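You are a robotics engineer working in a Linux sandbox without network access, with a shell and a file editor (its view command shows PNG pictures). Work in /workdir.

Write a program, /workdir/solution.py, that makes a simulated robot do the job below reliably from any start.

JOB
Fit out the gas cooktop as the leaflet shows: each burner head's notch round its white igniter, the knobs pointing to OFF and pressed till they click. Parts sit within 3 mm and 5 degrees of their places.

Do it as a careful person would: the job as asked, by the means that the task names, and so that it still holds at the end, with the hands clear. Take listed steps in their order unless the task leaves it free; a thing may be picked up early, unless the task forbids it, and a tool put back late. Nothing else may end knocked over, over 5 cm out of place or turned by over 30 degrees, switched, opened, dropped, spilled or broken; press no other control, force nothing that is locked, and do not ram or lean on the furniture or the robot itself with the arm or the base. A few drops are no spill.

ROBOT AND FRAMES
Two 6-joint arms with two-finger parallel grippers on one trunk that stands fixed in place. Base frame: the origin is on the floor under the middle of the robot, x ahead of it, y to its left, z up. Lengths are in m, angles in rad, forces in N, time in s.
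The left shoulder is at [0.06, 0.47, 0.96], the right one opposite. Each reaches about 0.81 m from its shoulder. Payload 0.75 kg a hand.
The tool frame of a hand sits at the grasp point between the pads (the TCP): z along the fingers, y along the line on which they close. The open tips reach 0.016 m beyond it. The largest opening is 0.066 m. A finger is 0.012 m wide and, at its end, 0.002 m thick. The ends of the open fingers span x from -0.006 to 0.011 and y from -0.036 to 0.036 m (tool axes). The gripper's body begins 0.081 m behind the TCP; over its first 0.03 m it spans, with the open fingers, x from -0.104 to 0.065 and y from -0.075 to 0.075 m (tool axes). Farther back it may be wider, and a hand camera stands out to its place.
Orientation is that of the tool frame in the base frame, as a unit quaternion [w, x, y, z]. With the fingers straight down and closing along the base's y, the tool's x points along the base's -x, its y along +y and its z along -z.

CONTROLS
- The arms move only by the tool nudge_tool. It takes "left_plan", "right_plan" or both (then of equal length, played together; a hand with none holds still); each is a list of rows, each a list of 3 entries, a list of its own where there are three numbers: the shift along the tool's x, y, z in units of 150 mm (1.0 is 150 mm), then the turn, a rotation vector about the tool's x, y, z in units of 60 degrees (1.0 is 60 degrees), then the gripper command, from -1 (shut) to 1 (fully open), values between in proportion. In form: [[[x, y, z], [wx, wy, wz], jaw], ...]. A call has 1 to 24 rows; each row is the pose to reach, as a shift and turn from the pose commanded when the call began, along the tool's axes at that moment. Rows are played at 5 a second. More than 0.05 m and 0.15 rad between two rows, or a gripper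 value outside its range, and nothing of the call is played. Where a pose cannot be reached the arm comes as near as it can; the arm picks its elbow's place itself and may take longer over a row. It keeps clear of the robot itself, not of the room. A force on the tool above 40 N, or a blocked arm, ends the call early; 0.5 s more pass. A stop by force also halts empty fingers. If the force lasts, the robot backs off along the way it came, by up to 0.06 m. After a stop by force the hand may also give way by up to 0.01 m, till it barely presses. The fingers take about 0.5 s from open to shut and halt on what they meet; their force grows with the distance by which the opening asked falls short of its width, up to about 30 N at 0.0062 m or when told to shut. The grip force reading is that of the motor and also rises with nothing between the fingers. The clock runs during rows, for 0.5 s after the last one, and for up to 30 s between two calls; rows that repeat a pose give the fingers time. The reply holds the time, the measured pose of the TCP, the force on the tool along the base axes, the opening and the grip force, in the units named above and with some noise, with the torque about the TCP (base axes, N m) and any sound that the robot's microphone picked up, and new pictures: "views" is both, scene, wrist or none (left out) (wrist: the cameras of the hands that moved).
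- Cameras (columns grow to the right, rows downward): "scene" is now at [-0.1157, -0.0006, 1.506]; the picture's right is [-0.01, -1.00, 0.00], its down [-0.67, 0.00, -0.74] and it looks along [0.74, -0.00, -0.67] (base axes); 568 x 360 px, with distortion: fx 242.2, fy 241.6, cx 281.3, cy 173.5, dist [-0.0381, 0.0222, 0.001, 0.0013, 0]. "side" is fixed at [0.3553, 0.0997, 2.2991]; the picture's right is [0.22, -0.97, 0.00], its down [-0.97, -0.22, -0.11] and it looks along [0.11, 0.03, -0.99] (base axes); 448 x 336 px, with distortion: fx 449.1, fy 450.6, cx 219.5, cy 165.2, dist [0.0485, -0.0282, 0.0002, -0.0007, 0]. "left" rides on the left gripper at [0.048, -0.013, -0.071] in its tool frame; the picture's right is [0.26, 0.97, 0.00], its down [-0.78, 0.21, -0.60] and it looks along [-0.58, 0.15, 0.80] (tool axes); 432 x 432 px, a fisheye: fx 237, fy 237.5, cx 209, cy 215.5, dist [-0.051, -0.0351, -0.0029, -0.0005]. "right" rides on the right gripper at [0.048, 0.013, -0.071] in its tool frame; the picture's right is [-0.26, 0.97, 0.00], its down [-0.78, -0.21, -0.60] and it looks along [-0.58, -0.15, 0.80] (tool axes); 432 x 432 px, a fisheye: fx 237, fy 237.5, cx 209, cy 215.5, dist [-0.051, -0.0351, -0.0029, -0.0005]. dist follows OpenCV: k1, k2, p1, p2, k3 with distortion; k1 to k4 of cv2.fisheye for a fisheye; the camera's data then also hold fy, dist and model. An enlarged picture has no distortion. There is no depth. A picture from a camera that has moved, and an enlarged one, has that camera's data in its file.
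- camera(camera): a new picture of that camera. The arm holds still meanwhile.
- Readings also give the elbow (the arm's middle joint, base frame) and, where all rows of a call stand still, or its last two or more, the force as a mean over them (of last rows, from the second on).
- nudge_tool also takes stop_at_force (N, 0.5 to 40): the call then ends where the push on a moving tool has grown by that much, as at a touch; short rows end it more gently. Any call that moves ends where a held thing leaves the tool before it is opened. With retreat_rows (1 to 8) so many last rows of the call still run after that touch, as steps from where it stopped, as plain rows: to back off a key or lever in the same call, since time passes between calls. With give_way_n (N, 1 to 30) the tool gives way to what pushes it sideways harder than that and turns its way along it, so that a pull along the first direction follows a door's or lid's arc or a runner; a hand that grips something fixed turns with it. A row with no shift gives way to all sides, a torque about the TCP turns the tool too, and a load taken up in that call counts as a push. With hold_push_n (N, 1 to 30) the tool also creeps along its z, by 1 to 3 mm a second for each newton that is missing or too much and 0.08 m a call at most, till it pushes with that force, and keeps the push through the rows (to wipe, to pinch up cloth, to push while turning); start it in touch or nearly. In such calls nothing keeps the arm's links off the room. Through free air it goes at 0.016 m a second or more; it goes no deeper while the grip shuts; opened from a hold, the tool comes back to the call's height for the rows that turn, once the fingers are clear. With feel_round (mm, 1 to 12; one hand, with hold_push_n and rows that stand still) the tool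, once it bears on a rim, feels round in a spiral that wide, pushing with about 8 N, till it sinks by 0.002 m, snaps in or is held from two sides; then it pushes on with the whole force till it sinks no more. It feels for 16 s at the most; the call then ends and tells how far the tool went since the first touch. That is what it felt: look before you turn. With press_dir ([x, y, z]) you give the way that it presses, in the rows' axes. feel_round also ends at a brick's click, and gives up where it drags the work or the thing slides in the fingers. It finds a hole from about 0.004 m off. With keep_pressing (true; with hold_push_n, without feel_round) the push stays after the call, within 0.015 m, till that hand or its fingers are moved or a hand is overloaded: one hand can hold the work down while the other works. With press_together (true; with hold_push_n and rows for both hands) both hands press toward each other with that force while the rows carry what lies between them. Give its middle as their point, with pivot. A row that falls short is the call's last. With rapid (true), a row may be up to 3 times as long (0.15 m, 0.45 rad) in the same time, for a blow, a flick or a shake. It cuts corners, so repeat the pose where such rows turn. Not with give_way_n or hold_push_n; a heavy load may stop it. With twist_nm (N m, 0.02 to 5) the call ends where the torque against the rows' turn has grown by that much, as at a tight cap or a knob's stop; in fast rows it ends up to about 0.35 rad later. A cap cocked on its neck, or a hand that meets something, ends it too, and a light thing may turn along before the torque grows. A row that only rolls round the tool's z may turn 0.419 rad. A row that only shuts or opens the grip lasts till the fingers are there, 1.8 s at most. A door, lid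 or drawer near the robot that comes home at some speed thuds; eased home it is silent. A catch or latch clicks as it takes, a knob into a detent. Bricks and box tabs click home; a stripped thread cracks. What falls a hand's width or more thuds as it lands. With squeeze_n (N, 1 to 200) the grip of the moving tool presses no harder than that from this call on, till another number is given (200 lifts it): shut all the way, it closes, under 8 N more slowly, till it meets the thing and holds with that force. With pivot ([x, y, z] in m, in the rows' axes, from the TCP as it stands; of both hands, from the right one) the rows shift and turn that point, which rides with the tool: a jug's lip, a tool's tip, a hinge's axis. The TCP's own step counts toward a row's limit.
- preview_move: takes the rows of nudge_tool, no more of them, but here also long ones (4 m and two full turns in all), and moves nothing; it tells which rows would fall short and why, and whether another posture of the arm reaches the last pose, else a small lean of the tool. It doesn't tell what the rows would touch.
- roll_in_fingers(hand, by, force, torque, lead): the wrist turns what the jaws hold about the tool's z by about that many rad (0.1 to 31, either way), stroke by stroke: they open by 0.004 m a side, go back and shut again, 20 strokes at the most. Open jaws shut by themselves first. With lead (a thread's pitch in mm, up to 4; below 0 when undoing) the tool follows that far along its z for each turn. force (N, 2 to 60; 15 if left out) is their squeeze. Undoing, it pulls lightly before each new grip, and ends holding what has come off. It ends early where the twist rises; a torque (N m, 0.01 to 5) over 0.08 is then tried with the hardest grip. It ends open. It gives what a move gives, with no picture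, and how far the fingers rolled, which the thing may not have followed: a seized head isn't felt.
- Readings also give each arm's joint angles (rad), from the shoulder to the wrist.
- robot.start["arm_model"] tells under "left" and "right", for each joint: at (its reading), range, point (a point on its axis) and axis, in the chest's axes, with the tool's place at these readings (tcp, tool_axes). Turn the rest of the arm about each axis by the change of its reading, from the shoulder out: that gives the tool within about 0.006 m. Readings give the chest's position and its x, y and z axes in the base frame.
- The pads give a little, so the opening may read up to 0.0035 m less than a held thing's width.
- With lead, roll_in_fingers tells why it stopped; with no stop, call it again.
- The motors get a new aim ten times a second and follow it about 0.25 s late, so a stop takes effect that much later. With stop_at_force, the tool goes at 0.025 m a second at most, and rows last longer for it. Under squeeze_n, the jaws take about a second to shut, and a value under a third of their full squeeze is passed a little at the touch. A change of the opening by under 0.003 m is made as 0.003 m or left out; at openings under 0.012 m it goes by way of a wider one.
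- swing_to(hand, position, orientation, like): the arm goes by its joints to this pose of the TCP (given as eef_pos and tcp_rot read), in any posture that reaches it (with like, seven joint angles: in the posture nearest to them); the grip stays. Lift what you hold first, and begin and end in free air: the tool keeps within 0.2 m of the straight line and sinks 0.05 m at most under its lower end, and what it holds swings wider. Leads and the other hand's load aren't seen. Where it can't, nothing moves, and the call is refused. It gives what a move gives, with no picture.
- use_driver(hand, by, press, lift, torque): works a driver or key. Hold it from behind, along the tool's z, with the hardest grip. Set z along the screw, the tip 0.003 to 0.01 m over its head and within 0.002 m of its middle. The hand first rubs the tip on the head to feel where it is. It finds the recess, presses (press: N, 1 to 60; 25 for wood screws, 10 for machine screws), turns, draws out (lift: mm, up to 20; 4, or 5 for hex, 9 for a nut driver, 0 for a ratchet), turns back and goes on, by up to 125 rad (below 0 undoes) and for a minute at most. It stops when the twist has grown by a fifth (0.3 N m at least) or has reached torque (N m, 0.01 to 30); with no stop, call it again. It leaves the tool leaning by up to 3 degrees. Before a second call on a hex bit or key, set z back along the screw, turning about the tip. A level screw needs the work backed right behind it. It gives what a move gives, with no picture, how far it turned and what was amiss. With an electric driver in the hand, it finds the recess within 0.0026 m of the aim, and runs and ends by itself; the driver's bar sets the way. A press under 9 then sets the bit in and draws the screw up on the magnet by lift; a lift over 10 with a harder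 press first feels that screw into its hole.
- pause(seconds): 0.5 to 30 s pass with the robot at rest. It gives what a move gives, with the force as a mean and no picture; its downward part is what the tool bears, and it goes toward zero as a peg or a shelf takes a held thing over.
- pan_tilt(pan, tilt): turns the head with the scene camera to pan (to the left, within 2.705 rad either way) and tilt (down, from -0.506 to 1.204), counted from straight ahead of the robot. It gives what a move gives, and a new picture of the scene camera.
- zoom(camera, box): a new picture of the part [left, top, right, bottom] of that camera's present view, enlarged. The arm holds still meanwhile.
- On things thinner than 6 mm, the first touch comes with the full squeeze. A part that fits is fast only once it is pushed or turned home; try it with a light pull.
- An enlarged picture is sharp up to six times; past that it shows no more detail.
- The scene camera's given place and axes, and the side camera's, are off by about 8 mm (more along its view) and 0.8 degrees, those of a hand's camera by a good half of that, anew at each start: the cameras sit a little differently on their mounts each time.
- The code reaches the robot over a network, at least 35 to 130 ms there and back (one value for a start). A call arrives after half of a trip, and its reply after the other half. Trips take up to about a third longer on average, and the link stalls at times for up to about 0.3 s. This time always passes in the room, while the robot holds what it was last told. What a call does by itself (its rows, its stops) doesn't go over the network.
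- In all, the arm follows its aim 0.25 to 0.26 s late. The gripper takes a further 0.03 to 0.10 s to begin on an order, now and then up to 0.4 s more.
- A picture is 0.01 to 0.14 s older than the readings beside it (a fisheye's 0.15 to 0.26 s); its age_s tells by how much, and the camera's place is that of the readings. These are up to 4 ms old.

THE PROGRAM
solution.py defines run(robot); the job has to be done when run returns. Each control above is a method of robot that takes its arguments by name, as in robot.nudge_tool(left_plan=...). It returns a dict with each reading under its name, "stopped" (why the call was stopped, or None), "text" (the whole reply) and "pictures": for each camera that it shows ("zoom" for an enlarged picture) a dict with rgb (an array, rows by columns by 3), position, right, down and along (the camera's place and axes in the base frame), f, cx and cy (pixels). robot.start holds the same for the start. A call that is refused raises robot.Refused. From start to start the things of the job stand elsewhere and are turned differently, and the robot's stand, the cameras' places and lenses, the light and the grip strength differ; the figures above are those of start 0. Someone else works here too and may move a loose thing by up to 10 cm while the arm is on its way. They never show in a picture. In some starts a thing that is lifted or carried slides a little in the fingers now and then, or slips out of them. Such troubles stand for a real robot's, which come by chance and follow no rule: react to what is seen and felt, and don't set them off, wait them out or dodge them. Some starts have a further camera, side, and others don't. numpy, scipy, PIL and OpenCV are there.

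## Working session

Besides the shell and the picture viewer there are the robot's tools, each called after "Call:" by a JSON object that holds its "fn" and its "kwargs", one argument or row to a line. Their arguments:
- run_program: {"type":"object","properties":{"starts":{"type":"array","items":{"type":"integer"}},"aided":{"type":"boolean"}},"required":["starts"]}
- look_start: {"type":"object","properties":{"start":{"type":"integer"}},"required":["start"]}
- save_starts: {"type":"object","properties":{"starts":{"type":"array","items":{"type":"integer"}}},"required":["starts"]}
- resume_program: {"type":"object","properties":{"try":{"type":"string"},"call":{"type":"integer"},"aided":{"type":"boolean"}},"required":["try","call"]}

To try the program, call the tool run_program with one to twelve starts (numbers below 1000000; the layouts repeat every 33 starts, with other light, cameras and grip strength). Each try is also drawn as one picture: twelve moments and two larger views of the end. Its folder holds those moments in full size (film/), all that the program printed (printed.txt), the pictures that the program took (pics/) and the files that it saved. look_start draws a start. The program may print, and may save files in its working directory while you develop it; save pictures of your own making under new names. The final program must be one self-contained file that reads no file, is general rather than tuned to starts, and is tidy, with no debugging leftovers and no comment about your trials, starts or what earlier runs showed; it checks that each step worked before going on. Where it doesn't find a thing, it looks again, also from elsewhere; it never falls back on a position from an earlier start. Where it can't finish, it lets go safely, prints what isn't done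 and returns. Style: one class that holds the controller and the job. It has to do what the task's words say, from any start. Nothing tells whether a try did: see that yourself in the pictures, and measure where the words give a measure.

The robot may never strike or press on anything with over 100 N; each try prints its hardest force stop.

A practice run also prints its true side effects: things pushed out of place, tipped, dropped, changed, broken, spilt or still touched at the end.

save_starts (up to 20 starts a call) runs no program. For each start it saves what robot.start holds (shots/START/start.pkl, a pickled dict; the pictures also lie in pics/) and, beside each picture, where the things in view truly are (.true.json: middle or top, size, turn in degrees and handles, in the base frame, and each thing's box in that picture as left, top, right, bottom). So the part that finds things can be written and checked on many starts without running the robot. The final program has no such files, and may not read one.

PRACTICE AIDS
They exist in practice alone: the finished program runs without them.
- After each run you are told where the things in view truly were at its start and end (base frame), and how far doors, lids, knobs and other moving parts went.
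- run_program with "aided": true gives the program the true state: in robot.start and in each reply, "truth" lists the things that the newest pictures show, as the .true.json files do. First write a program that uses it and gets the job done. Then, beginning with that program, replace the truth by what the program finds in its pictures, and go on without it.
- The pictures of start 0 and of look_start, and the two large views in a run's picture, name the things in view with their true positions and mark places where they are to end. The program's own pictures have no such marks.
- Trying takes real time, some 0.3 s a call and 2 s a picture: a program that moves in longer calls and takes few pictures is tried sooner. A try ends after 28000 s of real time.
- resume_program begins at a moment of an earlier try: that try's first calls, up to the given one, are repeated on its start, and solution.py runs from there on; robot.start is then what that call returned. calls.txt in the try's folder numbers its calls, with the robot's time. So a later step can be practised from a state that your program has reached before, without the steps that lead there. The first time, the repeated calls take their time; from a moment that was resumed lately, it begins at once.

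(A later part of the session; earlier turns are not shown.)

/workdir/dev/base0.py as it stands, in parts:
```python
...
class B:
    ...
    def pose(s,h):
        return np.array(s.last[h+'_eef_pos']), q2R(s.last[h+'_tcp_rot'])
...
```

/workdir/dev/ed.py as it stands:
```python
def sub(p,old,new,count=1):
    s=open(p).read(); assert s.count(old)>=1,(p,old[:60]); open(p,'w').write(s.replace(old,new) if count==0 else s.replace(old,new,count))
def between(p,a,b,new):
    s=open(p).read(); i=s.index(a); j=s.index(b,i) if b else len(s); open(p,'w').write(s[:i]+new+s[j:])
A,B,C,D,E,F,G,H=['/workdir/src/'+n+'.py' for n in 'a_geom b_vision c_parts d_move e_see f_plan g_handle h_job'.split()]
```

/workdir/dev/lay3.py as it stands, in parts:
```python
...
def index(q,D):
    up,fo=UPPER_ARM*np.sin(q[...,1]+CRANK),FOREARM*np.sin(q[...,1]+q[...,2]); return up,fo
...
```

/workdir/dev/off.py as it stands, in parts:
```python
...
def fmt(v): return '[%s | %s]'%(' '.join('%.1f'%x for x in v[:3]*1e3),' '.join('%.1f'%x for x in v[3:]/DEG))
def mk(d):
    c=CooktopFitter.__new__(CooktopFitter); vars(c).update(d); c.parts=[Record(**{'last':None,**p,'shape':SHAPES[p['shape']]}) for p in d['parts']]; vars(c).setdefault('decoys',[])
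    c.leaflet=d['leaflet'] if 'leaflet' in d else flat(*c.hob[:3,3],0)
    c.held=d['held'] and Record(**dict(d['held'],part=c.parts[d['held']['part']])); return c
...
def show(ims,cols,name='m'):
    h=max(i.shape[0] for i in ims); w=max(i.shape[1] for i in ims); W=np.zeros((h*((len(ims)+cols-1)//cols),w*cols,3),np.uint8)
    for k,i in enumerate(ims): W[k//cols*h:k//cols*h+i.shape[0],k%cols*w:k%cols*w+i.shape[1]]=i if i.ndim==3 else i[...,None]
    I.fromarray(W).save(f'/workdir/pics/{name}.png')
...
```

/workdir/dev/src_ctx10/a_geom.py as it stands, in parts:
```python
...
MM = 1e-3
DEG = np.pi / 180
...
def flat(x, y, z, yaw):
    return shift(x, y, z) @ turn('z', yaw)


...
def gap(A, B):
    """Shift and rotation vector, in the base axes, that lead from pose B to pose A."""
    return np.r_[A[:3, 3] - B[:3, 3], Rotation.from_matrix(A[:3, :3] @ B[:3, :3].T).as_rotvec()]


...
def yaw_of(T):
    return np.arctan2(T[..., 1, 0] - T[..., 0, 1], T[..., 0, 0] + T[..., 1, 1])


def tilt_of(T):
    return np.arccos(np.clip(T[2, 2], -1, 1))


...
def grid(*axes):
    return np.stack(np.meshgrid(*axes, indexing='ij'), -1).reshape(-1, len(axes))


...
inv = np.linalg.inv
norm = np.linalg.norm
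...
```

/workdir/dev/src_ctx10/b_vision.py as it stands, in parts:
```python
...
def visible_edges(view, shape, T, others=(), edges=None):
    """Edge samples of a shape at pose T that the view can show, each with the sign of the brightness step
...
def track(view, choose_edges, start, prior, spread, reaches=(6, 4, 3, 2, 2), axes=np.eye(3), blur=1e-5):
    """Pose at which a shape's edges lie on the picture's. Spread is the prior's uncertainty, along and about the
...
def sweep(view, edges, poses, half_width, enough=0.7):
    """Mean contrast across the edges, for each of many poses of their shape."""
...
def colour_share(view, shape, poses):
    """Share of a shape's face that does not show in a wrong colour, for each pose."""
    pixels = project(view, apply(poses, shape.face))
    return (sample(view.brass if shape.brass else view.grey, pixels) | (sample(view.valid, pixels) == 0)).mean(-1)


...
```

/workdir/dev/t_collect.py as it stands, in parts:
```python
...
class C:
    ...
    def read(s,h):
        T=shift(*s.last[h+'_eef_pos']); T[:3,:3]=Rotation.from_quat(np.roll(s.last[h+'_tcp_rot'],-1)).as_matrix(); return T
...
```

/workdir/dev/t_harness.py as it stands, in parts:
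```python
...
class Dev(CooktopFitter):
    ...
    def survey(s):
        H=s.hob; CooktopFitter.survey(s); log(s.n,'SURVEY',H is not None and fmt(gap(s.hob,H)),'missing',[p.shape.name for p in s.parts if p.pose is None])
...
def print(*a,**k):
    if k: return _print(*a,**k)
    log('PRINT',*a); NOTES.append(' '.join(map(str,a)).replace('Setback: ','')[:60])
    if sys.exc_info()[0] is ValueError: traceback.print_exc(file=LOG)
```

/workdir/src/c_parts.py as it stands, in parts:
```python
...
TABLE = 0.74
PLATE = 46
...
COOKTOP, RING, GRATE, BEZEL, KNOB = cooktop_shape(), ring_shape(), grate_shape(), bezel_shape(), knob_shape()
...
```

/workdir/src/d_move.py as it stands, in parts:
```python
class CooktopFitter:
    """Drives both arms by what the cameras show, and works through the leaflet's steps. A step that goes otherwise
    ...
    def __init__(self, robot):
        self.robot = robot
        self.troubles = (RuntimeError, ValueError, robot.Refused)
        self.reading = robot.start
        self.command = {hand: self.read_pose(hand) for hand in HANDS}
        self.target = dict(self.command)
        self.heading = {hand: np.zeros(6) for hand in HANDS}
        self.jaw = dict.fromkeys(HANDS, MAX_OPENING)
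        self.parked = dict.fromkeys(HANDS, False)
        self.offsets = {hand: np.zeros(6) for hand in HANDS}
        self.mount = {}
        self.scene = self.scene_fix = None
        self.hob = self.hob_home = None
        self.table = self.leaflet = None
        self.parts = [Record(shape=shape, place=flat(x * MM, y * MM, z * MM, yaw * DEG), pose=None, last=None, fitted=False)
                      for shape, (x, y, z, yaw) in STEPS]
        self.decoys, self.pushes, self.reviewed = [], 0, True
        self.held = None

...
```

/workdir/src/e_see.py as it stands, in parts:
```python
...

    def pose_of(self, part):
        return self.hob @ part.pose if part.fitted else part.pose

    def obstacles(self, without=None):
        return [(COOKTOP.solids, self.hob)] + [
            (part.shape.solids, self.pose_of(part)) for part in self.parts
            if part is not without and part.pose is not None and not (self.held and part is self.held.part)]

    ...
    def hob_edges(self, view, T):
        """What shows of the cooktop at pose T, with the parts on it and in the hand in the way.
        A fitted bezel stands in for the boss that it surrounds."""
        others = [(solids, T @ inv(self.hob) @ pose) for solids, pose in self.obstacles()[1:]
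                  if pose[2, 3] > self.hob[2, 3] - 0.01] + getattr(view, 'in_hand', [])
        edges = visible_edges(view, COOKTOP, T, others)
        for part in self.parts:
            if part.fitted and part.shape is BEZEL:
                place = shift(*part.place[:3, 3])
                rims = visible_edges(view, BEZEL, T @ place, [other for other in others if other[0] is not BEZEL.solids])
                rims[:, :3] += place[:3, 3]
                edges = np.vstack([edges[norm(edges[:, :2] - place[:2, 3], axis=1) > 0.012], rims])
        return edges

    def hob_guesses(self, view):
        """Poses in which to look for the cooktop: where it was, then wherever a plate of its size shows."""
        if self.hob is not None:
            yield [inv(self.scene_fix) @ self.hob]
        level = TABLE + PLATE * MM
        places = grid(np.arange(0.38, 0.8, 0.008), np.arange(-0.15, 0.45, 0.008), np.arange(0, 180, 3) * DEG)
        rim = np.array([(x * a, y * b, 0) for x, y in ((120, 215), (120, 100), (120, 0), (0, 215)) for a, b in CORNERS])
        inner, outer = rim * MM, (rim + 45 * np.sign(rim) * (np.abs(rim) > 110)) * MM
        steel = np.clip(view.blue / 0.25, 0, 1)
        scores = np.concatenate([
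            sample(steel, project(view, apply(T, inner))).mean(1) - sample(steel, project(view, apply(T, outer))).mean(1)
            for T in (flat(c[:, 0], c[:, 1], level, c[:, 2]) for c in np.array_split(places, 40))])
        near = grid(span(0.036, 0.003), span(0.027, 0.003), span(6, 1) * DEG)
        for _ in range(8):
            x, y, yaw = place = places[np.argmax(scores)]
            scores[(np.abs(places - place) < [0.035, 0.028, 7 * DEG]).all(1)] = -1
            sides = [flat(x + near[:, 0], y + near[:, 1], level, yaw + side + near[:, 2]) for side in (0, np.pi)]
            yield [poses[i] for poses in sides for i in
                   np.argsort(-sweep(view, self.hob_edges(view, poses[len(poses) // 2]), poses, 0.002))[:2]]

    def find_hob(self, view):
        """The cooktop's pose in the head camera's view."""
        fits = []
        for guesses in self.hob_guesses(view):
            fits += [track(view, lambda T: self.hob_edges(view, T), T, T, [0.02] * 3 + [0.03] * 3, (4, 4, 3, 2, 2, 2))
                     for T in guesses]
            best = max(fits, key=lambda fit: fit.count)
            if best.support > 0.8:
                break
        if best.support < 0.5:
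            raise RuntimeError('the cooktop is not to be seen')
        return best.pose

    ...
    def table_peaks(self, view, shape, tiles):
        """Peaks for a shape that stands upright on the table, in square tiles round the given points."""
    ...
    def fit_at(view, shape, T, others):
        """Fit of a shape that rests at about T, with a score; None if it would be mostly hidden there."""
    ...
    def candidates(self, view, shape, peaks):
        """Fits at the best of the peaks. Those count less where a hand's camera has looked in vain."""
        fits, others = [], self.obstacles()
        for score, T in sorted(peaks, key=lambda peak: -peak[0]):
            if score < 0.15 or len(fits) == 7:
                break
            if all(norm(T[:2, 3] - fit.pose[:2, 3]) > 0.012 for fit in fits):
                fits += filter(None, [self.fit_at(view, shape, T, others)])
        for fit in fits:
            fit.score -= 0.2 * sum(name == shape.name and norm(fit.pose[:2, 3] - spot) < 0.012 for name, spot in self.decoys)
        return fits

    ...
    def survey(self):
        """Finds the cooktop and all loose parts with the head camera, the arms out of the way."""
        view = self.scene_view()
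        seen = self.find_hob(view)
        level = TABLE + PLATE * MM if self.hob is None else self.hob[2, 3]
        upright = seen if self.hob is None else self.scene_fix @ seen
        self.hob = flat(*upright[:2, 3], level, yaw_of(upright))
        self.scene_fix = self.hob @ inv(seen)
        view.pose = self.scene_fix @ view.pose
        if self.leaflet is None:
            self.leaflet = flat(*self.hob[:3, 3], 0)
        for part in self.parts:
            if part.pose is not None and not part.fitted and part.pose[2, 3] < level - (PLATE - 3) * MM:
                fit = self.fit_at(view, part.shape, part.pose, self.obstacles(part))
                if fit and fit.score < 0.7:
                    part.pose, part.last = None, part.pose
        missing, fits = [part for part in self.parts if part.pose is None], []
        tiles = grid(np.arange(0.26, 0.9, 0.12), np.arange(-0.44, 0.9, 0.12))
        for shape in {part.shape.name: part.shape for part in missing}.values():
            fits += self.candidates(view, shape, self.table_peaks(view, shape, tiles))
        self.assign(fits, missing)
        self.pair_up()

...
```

```bash
cd /workdir; cat > /tmp/w5.py <<'EOF'
exec(open('/workdir/dev/off.py').read())
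for f,P in (('044_start21',(0.541,0.459)),('040_start10',None)):
    v,d=pickle.load(open(f'/workdir/runs/{f}/scene_7.pkl','rb')); d2=pickle.load(open(f'/workdir/runs/{f}/state_7.pkl','rb')); v.pose=d2['scene_fix']@v.pose; c=mk(d2)
    print(f,c.hob[:3,3],[(p.shape.name,None if p.pose is None else p.pose[:2,3]) for p in c.parts[8:]])
    for p in c.parts: p.pose=None
    tiles = grid(np.arange(0.26, 0.9, 0.12), np.arange(-0.44, 0.9, 0.12))
    pk=c.table_peaks(v,BEZEL,tiles)
    print([(round(float(s),2),*(T[:2,3]*1e3).round().tolist()) for s,T in sorted(pk,key=lambda x:-x[0])[:16]])
    print([(round(float(f.score),2),round(float(f.support),2),*(f.pose[:2,3]*1e3).round().tolist()) for f in c.candidates(v,BEZEL,pk)])
    if P:
        ft=c.fit_at(v,BEZEL,flat(*P,c.hob[2,3]-0.046,0),c.obstacles()); print(ft.score,ft.support,ft.pose[:3,3]*1e3,colour_share(v,BEZEL,ft.pose),sweep(v,visible_edges(v,BEZEL,ft.pose),ft.pose[None],0.002))
EOF
timeout 200 python3 /tmp/w5.py
```

```text
044_start21 [0.64 0.1  0.79] [('bezel', array([ 0.43, -0.16])), ('bezel', None), ('knob', array([0.38, 0.16])), ('knob', array([0.44, 0.17]))]
[(0.63, 886.0, 538.0), (0.62, 448.0, 168.0), (0.6, 438.0, 402.0), (0.58, 428.0, -156.0), (0.57, 896.0, 568.0), (0.57, 386.0, 160.0), (0.55, 828.0, -234.0), (0.55, 896.0, 552.0), (0.55, 814.0, 424.0), (0.54, 436.0, 174.0), (0.53, 870.0, -254.0), (0.52, 774.0, 616.0), (0.52, 536.0, 460.0), (0.52, 536.0, 460.0), (0.52, 826.0, 596.0), (0.5, 736.0, 598.0)]
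[(0.75, 0.44, 886.0, 538.0), (0.57, 0.29, 450.0, 166.0), (0.91, 0.59, 440.0, 401.0), (1.21, 0.91, 429.0, -155.0), (0.77, 0.5, 900.0, 567.0), (0.64, 0.38, 388.0, 161.0), (0.67, 0.4, 828.0, -234.0)]
1.194709496082736 0.9350654942066581 [536.22 459.61 740.06] 1.0 [0.52]
040_start10 [0.58 0.17 0.79] [('bezel', array([0.38, 0.43])), ('bezel', None), ('knob', array([0.37, 0.22])), ('knob', array([0.4, 0.1]))]
[(0.77, 376.0, 426.0), (0.68, 614.0, 472.0), (0.66, 752.0, 738.0), (0.65, 372.0, 228.0), (0.64, 406.0, 108.0), (0.62, 374.0, 220.0), (0.59, 600.0, 466.0), (0.58, 408.0, 100.0), (0.57, 860.0, -318.0), (0.57, 736.0, 736.0), (0.57, 650.0, 742.0), (0.57, 550.0, -104.0), (0.55, 744.0, 576.0), (0.55, 768.0, 738.0), (0.53, 818.0, -330.0), (0.53, 616.0, 718.0)]
[(1.33, 0.94, 377.0, 427.0), (1.01, 0.69, 613.0, 471.0), (0.69, 0.39, 750.0, 737.0), (0.7, 0.39, 372.0, 230.0), (0.7, 0.38, 406.0, 110.0), (0.88, 0.59, 600.0, 465.0), (0.56, 0.32, 856.0, -318.0)]
```

```bash
cd /workdir; cat > /tmp/w6.py <<'EOF'
exec(open('/workdir/dev/off.py').read())
for f in sorted(glob.glob('/workdir/runs/044_start25/scene_5*.pkl')):
    v,d=pickle.load(open(f,'rb')); c=mk(d); print(f)
    for k,guesses in enumerate(c.hob_guesses(v)):
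        fits=[track(v, lambda T: c.hob_edges(v, T), T, T, [0.02] * 3 + [0.03] * 3, (4, 4, 3, 2, 2, 2)) for T in guesses]
        b=max(fits,key=lambda f:f.count); T=c.scene_fix@b.pose
        print('  ',k,(T[:3,3]*1e3).round(),round(yaw_of(T)/DEG,1),round(b.support,2),round(b.count))
v.rgb=np.clip(v.image,0,255).astype(np.uint8)
v,d=pickle.load(open(sorted(glob.glob('/workdir/runs/044_start25/scene_5*.pkl'))[0],'rb'))
show([np.clip(v.image,0,255).astype(np.uint8),(np.clip(v.blue/0.25,0,1)*255).astype(np.uint8)],1)
EOF
timeout 300 python3 /tmp/w6.py
```

```text
/workdir/runs/044_start25/scene_539.pkl
   0 [575. 159. 776.] -17.0 0.11 47
   1 [632. 121. 772.] -1.5 0.3 113
   2 [634. 121. 776.] -1.4 0.42 154
   3 [629. 122. 773.] 3.4 0.28 103
   4 [660. 123. 781.] 2.0 0.27 97
   5 [643. 111. 774.] -12.0 0.23 93
   6 [634. 121. 776.] -1.3 0.41 152
   7 [779.  91. 767.] 102.5 0.29 111
   8 [707. 226. 764.] -90.7 0.28 116
/workdir/runs/044_start25/scene_543.pkl
   0 [575. 159. 777.] -16.8 0.11 46
   1 [634. 121. 776.] -1.4 0.4 148
   2 [629. 121. 781.] -1.3 0.46 169
   3 [631. 124. 782.] 1.5 0.27 99
   4 [634. 121. 776.] -1.4 0.41 154
   5 [643. 111. 773.] -12.0 0.23 92
   6 [659. 123. 782.] 2.0 0.28 101
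   7 [775.  91. 770.] 102.5 0.31 118
   8 [707. 226. 764.] -90.8 0.28 116
/workdir/runs/044_start25/scene_547.pkl
   0 [574. 159. 777.] -16.8 0.1 44
   1 [634. 121. 776.] -1.4 0.41 153
   2 [629. 121. 781.] -1.4 0.46 167
   3 [629. 122. 774.] 3.4 0.28 102
   4 [630. 121. 785.] -0.9 0.59 223
   5 [643. 111. 773.] -12.3 0.23 92
   6 [634. 121. 776.] -1.4 0.42 154
   7 [778.  91. 767.] 102.3 0.31 120
   8 [707. 226. 764.] -90.7 0.27 111
/workdir/runs/044_start25/scene_563.pkl
   0 [629. 121. 787.] -1.0 0.6 227
   1 [634. 121. 777.] -1.4 0.41 151
   2 [629. 121. 782.] -1.3 0.45 163
   3 [626. 123. 778.] 2.5 0.27 98
   4 [634. 121. 777.] -1.3 0.41 153
   5 [660. 123. 782.] 2.0 0.27 96
   6 [641. 111. 777.] -12.2 0.23 92
   7 [775.  91. 771.] 102.5 0.3 116
   8 [707. 226. 765.] -90.8 0.28 117
```

View /workdir/pics/m.png

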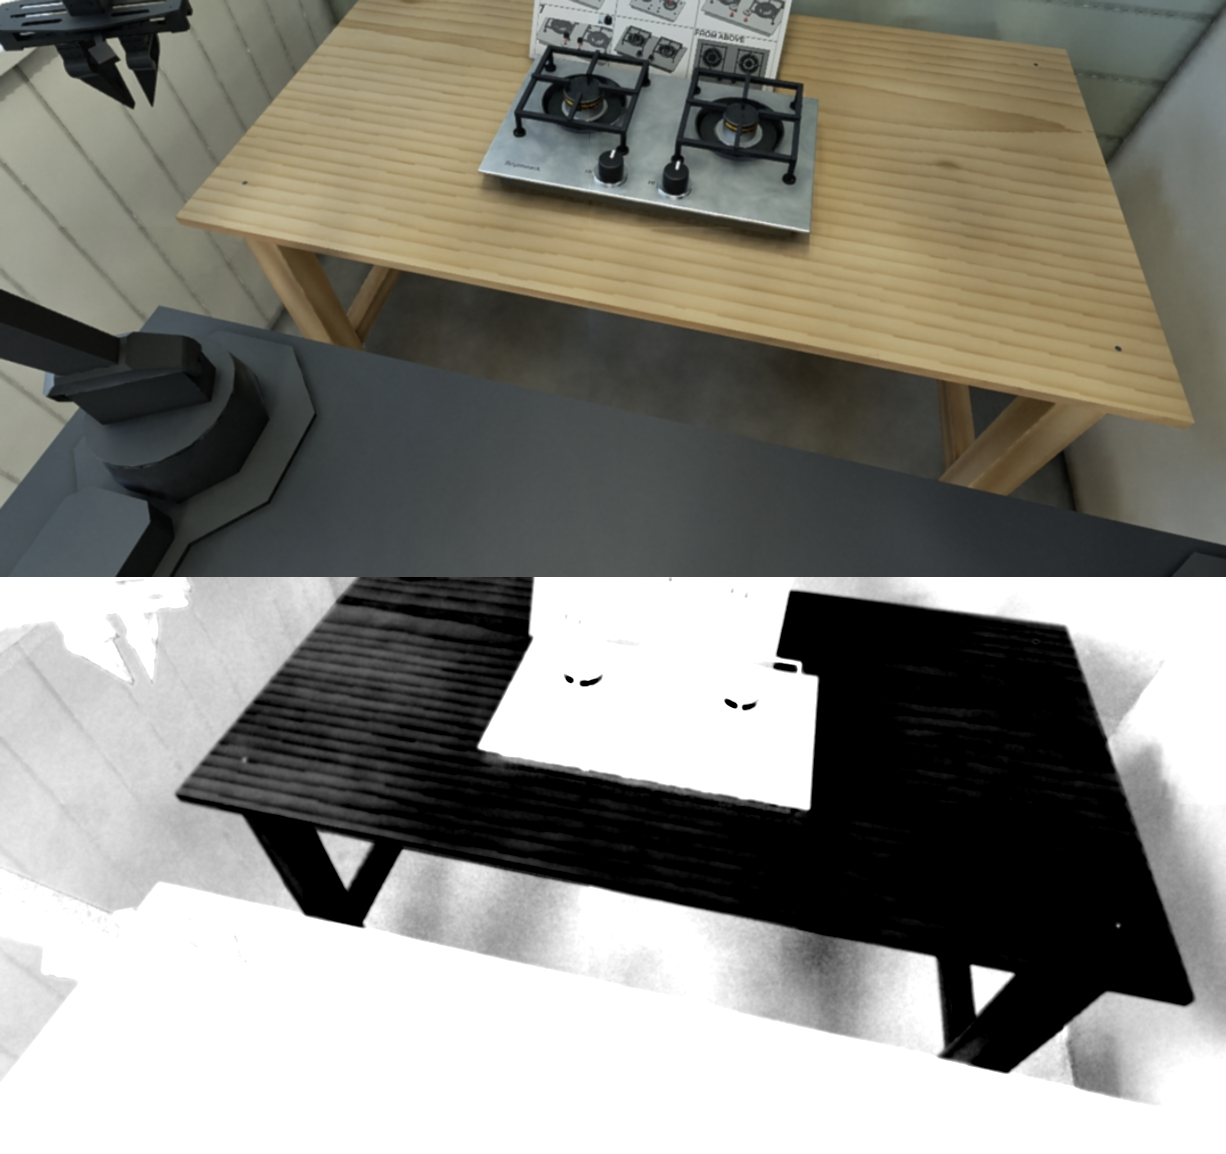

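```bash
cd /workdir; cat > /tmp/e5.py <<'EOF'
exec(open('/workdir/dev/ed.py').read())
sub(D,"        self.scene = self.scene_fix = None\n","        self.scene, self.scene_fix = None, np.eye(4)\n")
sub(E,"            if part.fitted and part.shape is BEZEL:","            if part.fitted and part.shape is BEZEL and view.fisheye:")
sub(E,"A fitted bezel stands in for the boss that it surrounds.","To a hand's camera, a fitted bezel stands in for the boss that it surrounds.")
sub(E,'''        if self.hob is not None:
            yield [inv(self.scene_fix) @ self.hob]
        level = TABLE + PLATE * MM
''','''        level = self.plate_level()
        if self.hob is not None:
            yield [self.hob]
''')
sub(E,'''        fits = []
        for guesses in self.hob_guesses(view):
            fits += [track(view, lambda T: self.hob_edges(view, T), T, T, [0.02] * 3 + [0.03] * 3, (4, 4, 3, 2, 2, 2))
                     for T in guesses]
''','''        fits, spread = [], [0.02] * 3 + [0.03] * 3 if self.hob is None else [0.02, 0.02, 0.002, 0.004, 0.004, 0.03]
        for guesses in self.hob_guesses(view):
            fits += [track(view, lambda T: self.hob_edges(view, T), T, T, spread, (4, 4, 3, 2, 2, 2)) for T in guesses]
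''')
sub(E,'''        seen = self.find_hob(view)
        level = TABLE + PLATE * MM if self.hob is None else self.hob[2, 3]
        upright = seen if self.hob is None else self.scene_fix @ seen
        self.hob = flat(*upright[:2, 3], level, yaw_of(upright))
        self.scene_fix = self.hob @ inv(seen)
        view.pose = self.scene_fix @ view.pose
''','''        view.pose = self.scene_fix @ view.pose
        seen, level = self.find_hob(view), self.plate_level()
        self.hob = flat(*seen[:2, 3], level, yaw_of(seen))
        self.scene_fix, view.pose = self.hob @ inv(seen) @ np.array([self.scene_fix, view.pose])
''')
sub(E,'''    def pose_of(self, part):''','''    def plate_level(self):
        return TABLE + PLATE * MM if self.hob is None else self.hob[2, 3]

    def pose_of(self, part):''')
sub(E,"if score < 0.15 or len(fits) == 7:","if score < 0.15 or len(fits) == (7 if view.fisheye else 30):")
EOF
timeout 20 python3 /tmp/e5.py; cat > /tmp/w7.py <<'EOF'
exec(open('/workdir/dev/off.py').read())
fs=sorted(glob.glob('/workdir/runs/04[124]_*/scene_*.pkl')); out=[]
for f in fs:
    v,d=pickle.load(open(f,'rb')); c=mk(d)
    if c.hob is None: continue
    v.pose=c.scene_fix@v.pose; sp=[0.02, 0.02, 0.002, 0.004, 0.004, 0.03]; res=[]
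    for k,guesses in enumerate(c.hob_guesses(v)):
        fits=[track(v, lambda T: c.hob_edges(v, T), T, T, sp, (4, 4, 3, 2, 2, 2)) for T in guesses]
        res.append(max(fits,key=lambda f:f.count))
        if res[-1].support>0.8: break
    b=max(res,key=lambda f:f.count); wrong=[r.support for r in res if norm(gap(r.pose,b.pose)[:3])>0.004 or norm(gap(r.pose,b.pose)[3:])>0.03]
    n=sum(p.fitted for p in c.parts); out.append((n,b.support))
    if b.support<0.72 or max(wrong+[0])>0.4: print(f[14:],n,'sup %.2f'%b.support,'tries',len(res),'wrong %.2f'%max(wrong+[0]),'dz %.1f tilt %.2f'%((b.pose[2,3]-c.hob[2,3])*1e3,tilt_of(b.pose)/DEG),flush=True)
print(len(out),np.percentile([o[1] for o in out],[0,5,25,50]))
EOF
timeout 550 python3 /tmp/w7.py
```

```text
041_start13/scene_472.pkl 10 sup 0.63 tries 9 wrong 0.38 dz -0.1 tilt 0.05
041_start13/scene_550.pkl 12 sup 0.67 tries 9 wrong 0.25 dz -0.0 tilt 0.02
041_start14/scene_518.pkl 12 sup 0.66 tries 9 wrong 0.39 dz 0.2 tilt 0.02
041_start15/scene_460.pkl 12 sup 0.71 tries 9 wrong 0.26 dz 0.3 tilt 0.03
041_start18/scene_446.pkl 10 sup 0.60 tries 9 wrong 0.25 dz -0.1 tilt 0.01
041_start18/scene_530.pkl 12 sup 0.67 tries 9 wrong 0.30 dz 0.1 tilt 0.06
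041_start18/scene_546.pkl 12 sup 0.66 tries 9 wrong 0.30 dz 0.0 tilt 0.02
041_start19/scene_477.pkl 12 sup 0.65 tries 9 wrong 0.24 dz 0.1 tilt 0.09
042_start35/scene_314.pkl 9 sup 0.69 tries 9 wrong 0.26 dz -0.0 tilt 0.04
042_start35/scene_414.pkl 12 sup 0.71 tries 9 wrong 0.25 dz -0.3 tilt 0.01
042_start37/scene_420.pkl 11 sup 0.66 tries 9 wrong 0.25 dz 0.2 tilt 0.10
042_start37/scene_584.pkl 11 sup 0.68 tries 9 wrong 0.25 dz -0.4 tilt 0.05
042_start37/scene_658.pkl 12 sup 0.69 tries 9 wrong 0.26 dz -0.2 tilt 0.05
042_start39/scene_364.pkl 12 sup 0.68 tries 9 wrong 0.26 dz -0.0 tilt 0.05
042_start43/scene_429.pkl 12 sup 0.71 tries 9 wrong 0.29 dz 0.0 tilt 0.01
042_start50/scene_492.pkl 12 sup 0.62 tries 9 wrong 0.29 dz 0.5 tilt 0.04
042_start50/scene_508.pkl 12 sup 0.62 tries 9 wrong 0.29 dz 0.2 tilt 0.05
042_start82/scene_553.pkl 12 sup 0.71 tries 9 wrong 0.24 dz 0.3 tilt 0.13
042_start82/scene_565.pkl 12 sup 0.67 tries 9 wrong 0.35 dz 0.1 tilt 0.02
042_start82/scene_583.pkl 11 sup 0.66 tries 9 wrong 0.35 dz -0.1 tilt 0.02
042_start82/scene_593.pkl 11 sup 0.67 tries 9 wrong 0.34 dz -0.0 tilt 0.03
042_start82/scene_603.pkl 11 sup 0.65 tries 9 wrong 0.33 dz 0.0 tilt 0.03
042_start82/scene_620.pkl 11 sup 0.64 tries 9 wrong 0.32 dz -0.1 tilt 0.02
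044_start20/scene_588.pkl 12 sup 0.66 tries 9 wrong 0.29 dz 1.1 tilt 0.14
044_start20/scene_604.pkl 12 sup 0.66 tries 9 wrong 0.29 dz 0.1 tilt 0.09
044_start22/scene_467.pkl 12 sup 0.68 tries 9 wrong 0.27 dz 0.2 tilt 0.03
044_start23/scene_444.pkl 12 sup 0.69 tries 9 wrong 0.26 dz 0.0 tilt 0.03
044_start24/scene_412.pkl 9 sup 0.68 tries 9 wrong 0.23 dz 0.1 tilt 0.03
044_start24/scene_518.pkl 12 sup 0.68 tries 9 wrong 0.29 dz -0.1 tilt 0.02
044_start25/scene_539.pkl 12 sup 0.62 tries 9 wrong 0.28 dz 0.2 tilt 0.08
044_start25/scene_543.pkl 12 sup 0.62 tries 9 wrong 0.30 dz 0.3 tilt 0.08
044_start25/scene_547.pkl 12 sup 0.62 tries 9 wrong 0.30 dz 0.3 tilt 0.08
044_start25/scene_563.pkl 12 sup 0.62 tries 9 wrong 0.28 dz 1.0 tilt 0.18
90 [0.6  0.62 0.68 0.85]
```

```bash
cd /workdir; cat > /tmp/w8.py <<'EOF'
exec(open('/workdir/dev/off.py').read())
class T(CooktopFitter):
    def scene_view(s): return s.v
    def assign(s,fits,parts): CooktopFitter.assign(s,fits,parts); s.fits=fits
for f in sorted(glob.glob('/workdir/runs/04[0124]_*/scene_7.pkl'))[int(sys.argv[1])::2]:
    v,d=pickle.load(open(f,'rb')); c=mk(d); c.__class__=T; c.v=v; c.leaflet=None; c.scene_fix=np.eye(4); t0=time.time() if 0 else time.process_time(); c.survey()
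    used=[[ft for ft in c.fits if ft.pose is p.pose][0] for p in c.parts if p.pose is not None]
    ph=[ft for ft in c.fits if min(norm(ft.pose[:2,3]-u.pose[:2,3]) for u in used)>0.03]; b=max(ph,key=lambda f:f.score); w=min(used,key=lambda f:f.score)
    rank=max([ft for ft in c.fits if ft.shape is u.shape].index(u) if 0 else [id(ft) for ft in c.fits if ft.shape is u.shape].index(id(u)) for u in used)
    print(f[14:25],'missing',[p.shape.name for p in c.parts if p.pose is None],'worst %s %.2f'%(w.shape.name,w.score),'phantom %s %.2f'%(b.shape.name,b.score),b.pose[:2,3],'rank',rank,'%.0fs'%(time.process_time()-t0),flush=True)
EOF
sed -i 's/^def mk(d):/def mk(d):\n    if d.get("hob") is None: d=dict(d,leaflet=None)/' dev/off.py
(timeout 550 python3 /tmp/w8.py 0 > /tmp/o0 2>&1 & timeout 550 python3 /tmp/w8.py 1 > /tmp/o1 2>&1; wait); cat /tmp/o0 /tmp/o1
```

```text
040_start10 missing [] worst drip ring 1.09 phantom knob 0.94 [0.75 0.73] rank 9 32s
040_start2/ missing [] worst drip ring 1.15 phantom knob 0.95 [0.92 0.17] rank 4 25s
040_start8/ missing [] worst drip ring 1.08 phantom large burner cap 0.90 [0.67 0.62] rank 1 25s
041_start13 missing [] worst bezel 1.09 phantom knob 0.90 [0.8  0.52] rank 4 31s
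041_start15 missing [] worst drip ring 1.02 phantom knob 1.06 [ 0.85 -0.04] rank 1 29s
041_start19 missing [] worst bezel 1.02 phantom knob 0.88 [ 0.71 -0.21] rank 1 30s
042_start35 missing [] worst drip ring 1.17 phantom knob 0.94 [0.91 0.26] rank 4 26s
042_start39 missing [] worst drip ring 1.13 phantom knob 1.06 [0.92 0.25] rank 1 26s
042_start50 missing [] worst drip ring 1.10 phantom knob 0.86 [0.86 0.53] rank 1 36s
044_start20 missing [] worst bezel 1.15 phantom knob 0.91 [0.79 0.53] rank 3 35s
044_start22 missing [] worst drip ring 1.17 phantom knob 1.07 [0.79 0.69] rank 1 31s
044_start24 missing [] worst drip ring 1.05 phantom knob 0.92 [0.74 0.55] rank 1 28s
040_start11 missing [] worst bezel 1.15 phantom knob 0.91 [ 0.8  -0.32] rank 1 28s
040_start6/ missing [] worst drip ring 1.11 phantom knob 0.87 [0.67 0.69] rank 1 24s
040_start9/ missing [] worst drip ring 1.10 phantom bezel 1.01 [0.82 0.01] rank 1 26s
041_start14 missing [] worst drip ring 1.00 phantom knob 0.91 [0.76 0.64] rank 1 35s
041_start18 missing [] worst drip ring 1.07 phantom knob 0.87 [0.83 0.45] rank 1 25s
041_start49 missing [] worst drip ring 1.08 phantom grate 0.90 [0.93 0.56] rank 4 37s
042_start37 missing [] worst drip ring 1.05 phantom knob 0.88 [0.77 0.62] rank 2 29s
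042_start43 missing [] worst drip ring 1.16 phantom knob 0.90 [0.77 0.71] rank 2 29s
042_start82 missing [] worst drip ring 1.06 phantom knob 0.94 [ 0.82 -0.29] rank 3 36s
044_start21 missing [] worst drip ring 1.15 phantom knob 1.03 [0.86 0.57] rank 12 33s
044_start23 missing [] worst drip ring 1.15 phantom knob 0.97 [0.79 0.64] rank 1 32s
044_start25 missing [] worst drip ring 1.11 phantom knob 0.95 [0.88 0.46] rank 1 36s
```

```bash
cd /workdir; awk '$1>=384 && $1<=440' runs/044_start21/log.txt | grep -v "miss \[" | cut -c1-150; python3 - <<'EOF'
import cv2,numpy as np
ims=[cv2.imread(f'/workdir/runs/044_start21/fit_{n:04d}.png') for n in (415,417)]
ims=[i for i in ims if i is not None]
cv2.imwrite('/workdir/pics/m.png',cv2.resize(np.hstack(ims),None,fx=1.8,fy=1.8,interpolation=cv2.INTER_CUBIC))
EOF
```

```text
384  held [-0.3 0.1 -0.5 | 0.0 -0.1 0.1] sup 0.70 66 tilt 0.3 op 0.0068
387  part grate [2.9 -2.2 -1.2 | -0.2 -0.2 0.2] sup 0.92 131
389  part grate [0.5 0.0 -0.6 | -0.0 -0.1 0.1] sup 0.75 95
399  held [-0.9 -0.2 -0.4 | -0.2 -0.7 -0.1] sup 0.68 60 tilt 0.5 op 0.0068
399 LIFTED grip vs plan [-2.2 -0.2 -2.9 | -0.1 -0.7 -0.1]
401  held [0.6 0.2 0.4 | -0.1 0.4 0.1] sup 0.80 70 tilt 0.8 op 0.0068
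401  hob [-1.5 -0.1 0.2 | 0.0 0.0 0.1] sup 0.91 88
403  held [0.4 -0.0 0.3 | 0.1 0.3 -0.1] sup 0.72 64 tilt 0.2 op 0.0068
403  hob [0.5 -0.1 -0.3 | 0.1 0.1 0.0] sup 0.97 90
410  lower [-0.8 -0.3 8.1 | 0.0 0.1 -0.1] -> [0.1 -1.0 0.5 | -0.1 -0.0 -0.1] F [-0.3, 0.4, 1.8]
410 INSERT grate True [-0.9 0.4 0.5 | 0.0 0.1 -0.1] TRUE None
411  relax [-0.3, 0.4, 1.8] -> [-1.6, 1.4, -0.5] [-0.1 0.4 -0.3 | 0.2 -0.0 -0.2]
415  hob [20.4 -12.3 1.2 | 0.1 0.0 -0.3] sup 0.19 4
415  part grate [17.7 -5.4 -1.8 | 0.1 -0.1 0.3] sup 0.44 58
415 INSPECT grate BAD [-12.6 -13.6 -1.8 | -0.1 -0.0 0.3] TRUE None
417  part grate [6.9 2.9 1.1 | 0.0 -0.0 -0.2] sup 0.79 128
419  part grate [-0.2 0.2 -0.2 | 0.1 -0.0 0.1] sup 0.88 94
423  held [-0.0 0.2 -0.3 | -0.1 0.1 -0.1] sup 0.82 65 tilt 0.3 op 0.0068
423 LIFTED grip vs plan [-1.0 0.2 -0.9 | -0.2 -0.0 0.0]
425  held [0.0 -0.0 -0.0 | -0.0 0.0 -0.0] sup 0.86 69 tilt 0.3 op 0.0068
425  hob [-20.8 12.3 0.3 | -0.1 0.0 0.2] sup 0.98 155
427  held [0.6 0.0 0.0 | 0.0 0.6 -0.0] sup 0.81 65 tilt 0.7 op 0.0068
427  hob [0.0 0.1 -0.4 | 0.1 0.1 0.0] sup 0.95 98
434  lower [-0.3 -0.0 7.7 | 0.3 0.1 -0.1] -> [-0.0 -0.6 -0.4 | 0.1 0.0 -0.1] F [-0.1, -1.1, 0.6]
434 INSERT grate True [-0.5 0.3 -0.4 | -0.0 -0.1 -0.1] TRUE None
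435  relax [-0.1, -1.1, 0.6] -> [-1.4, 0.9, -6.6] [-0.4 -0.2 0.1 | 0.1 -0.1 -0.1]
439  hob [0.5 -0.2 1.4 | -0.0 -0.0 -0.1] sup 0.80 32
439  part grate [0.5 -0.8 -1.6 | 0.0 -0.1 -0.1] sup 0.85 115
439 INSPECT grate ok [-0.9 -0.1 -1.6 | -0.1 0.0 -0.1] TRUE None
```

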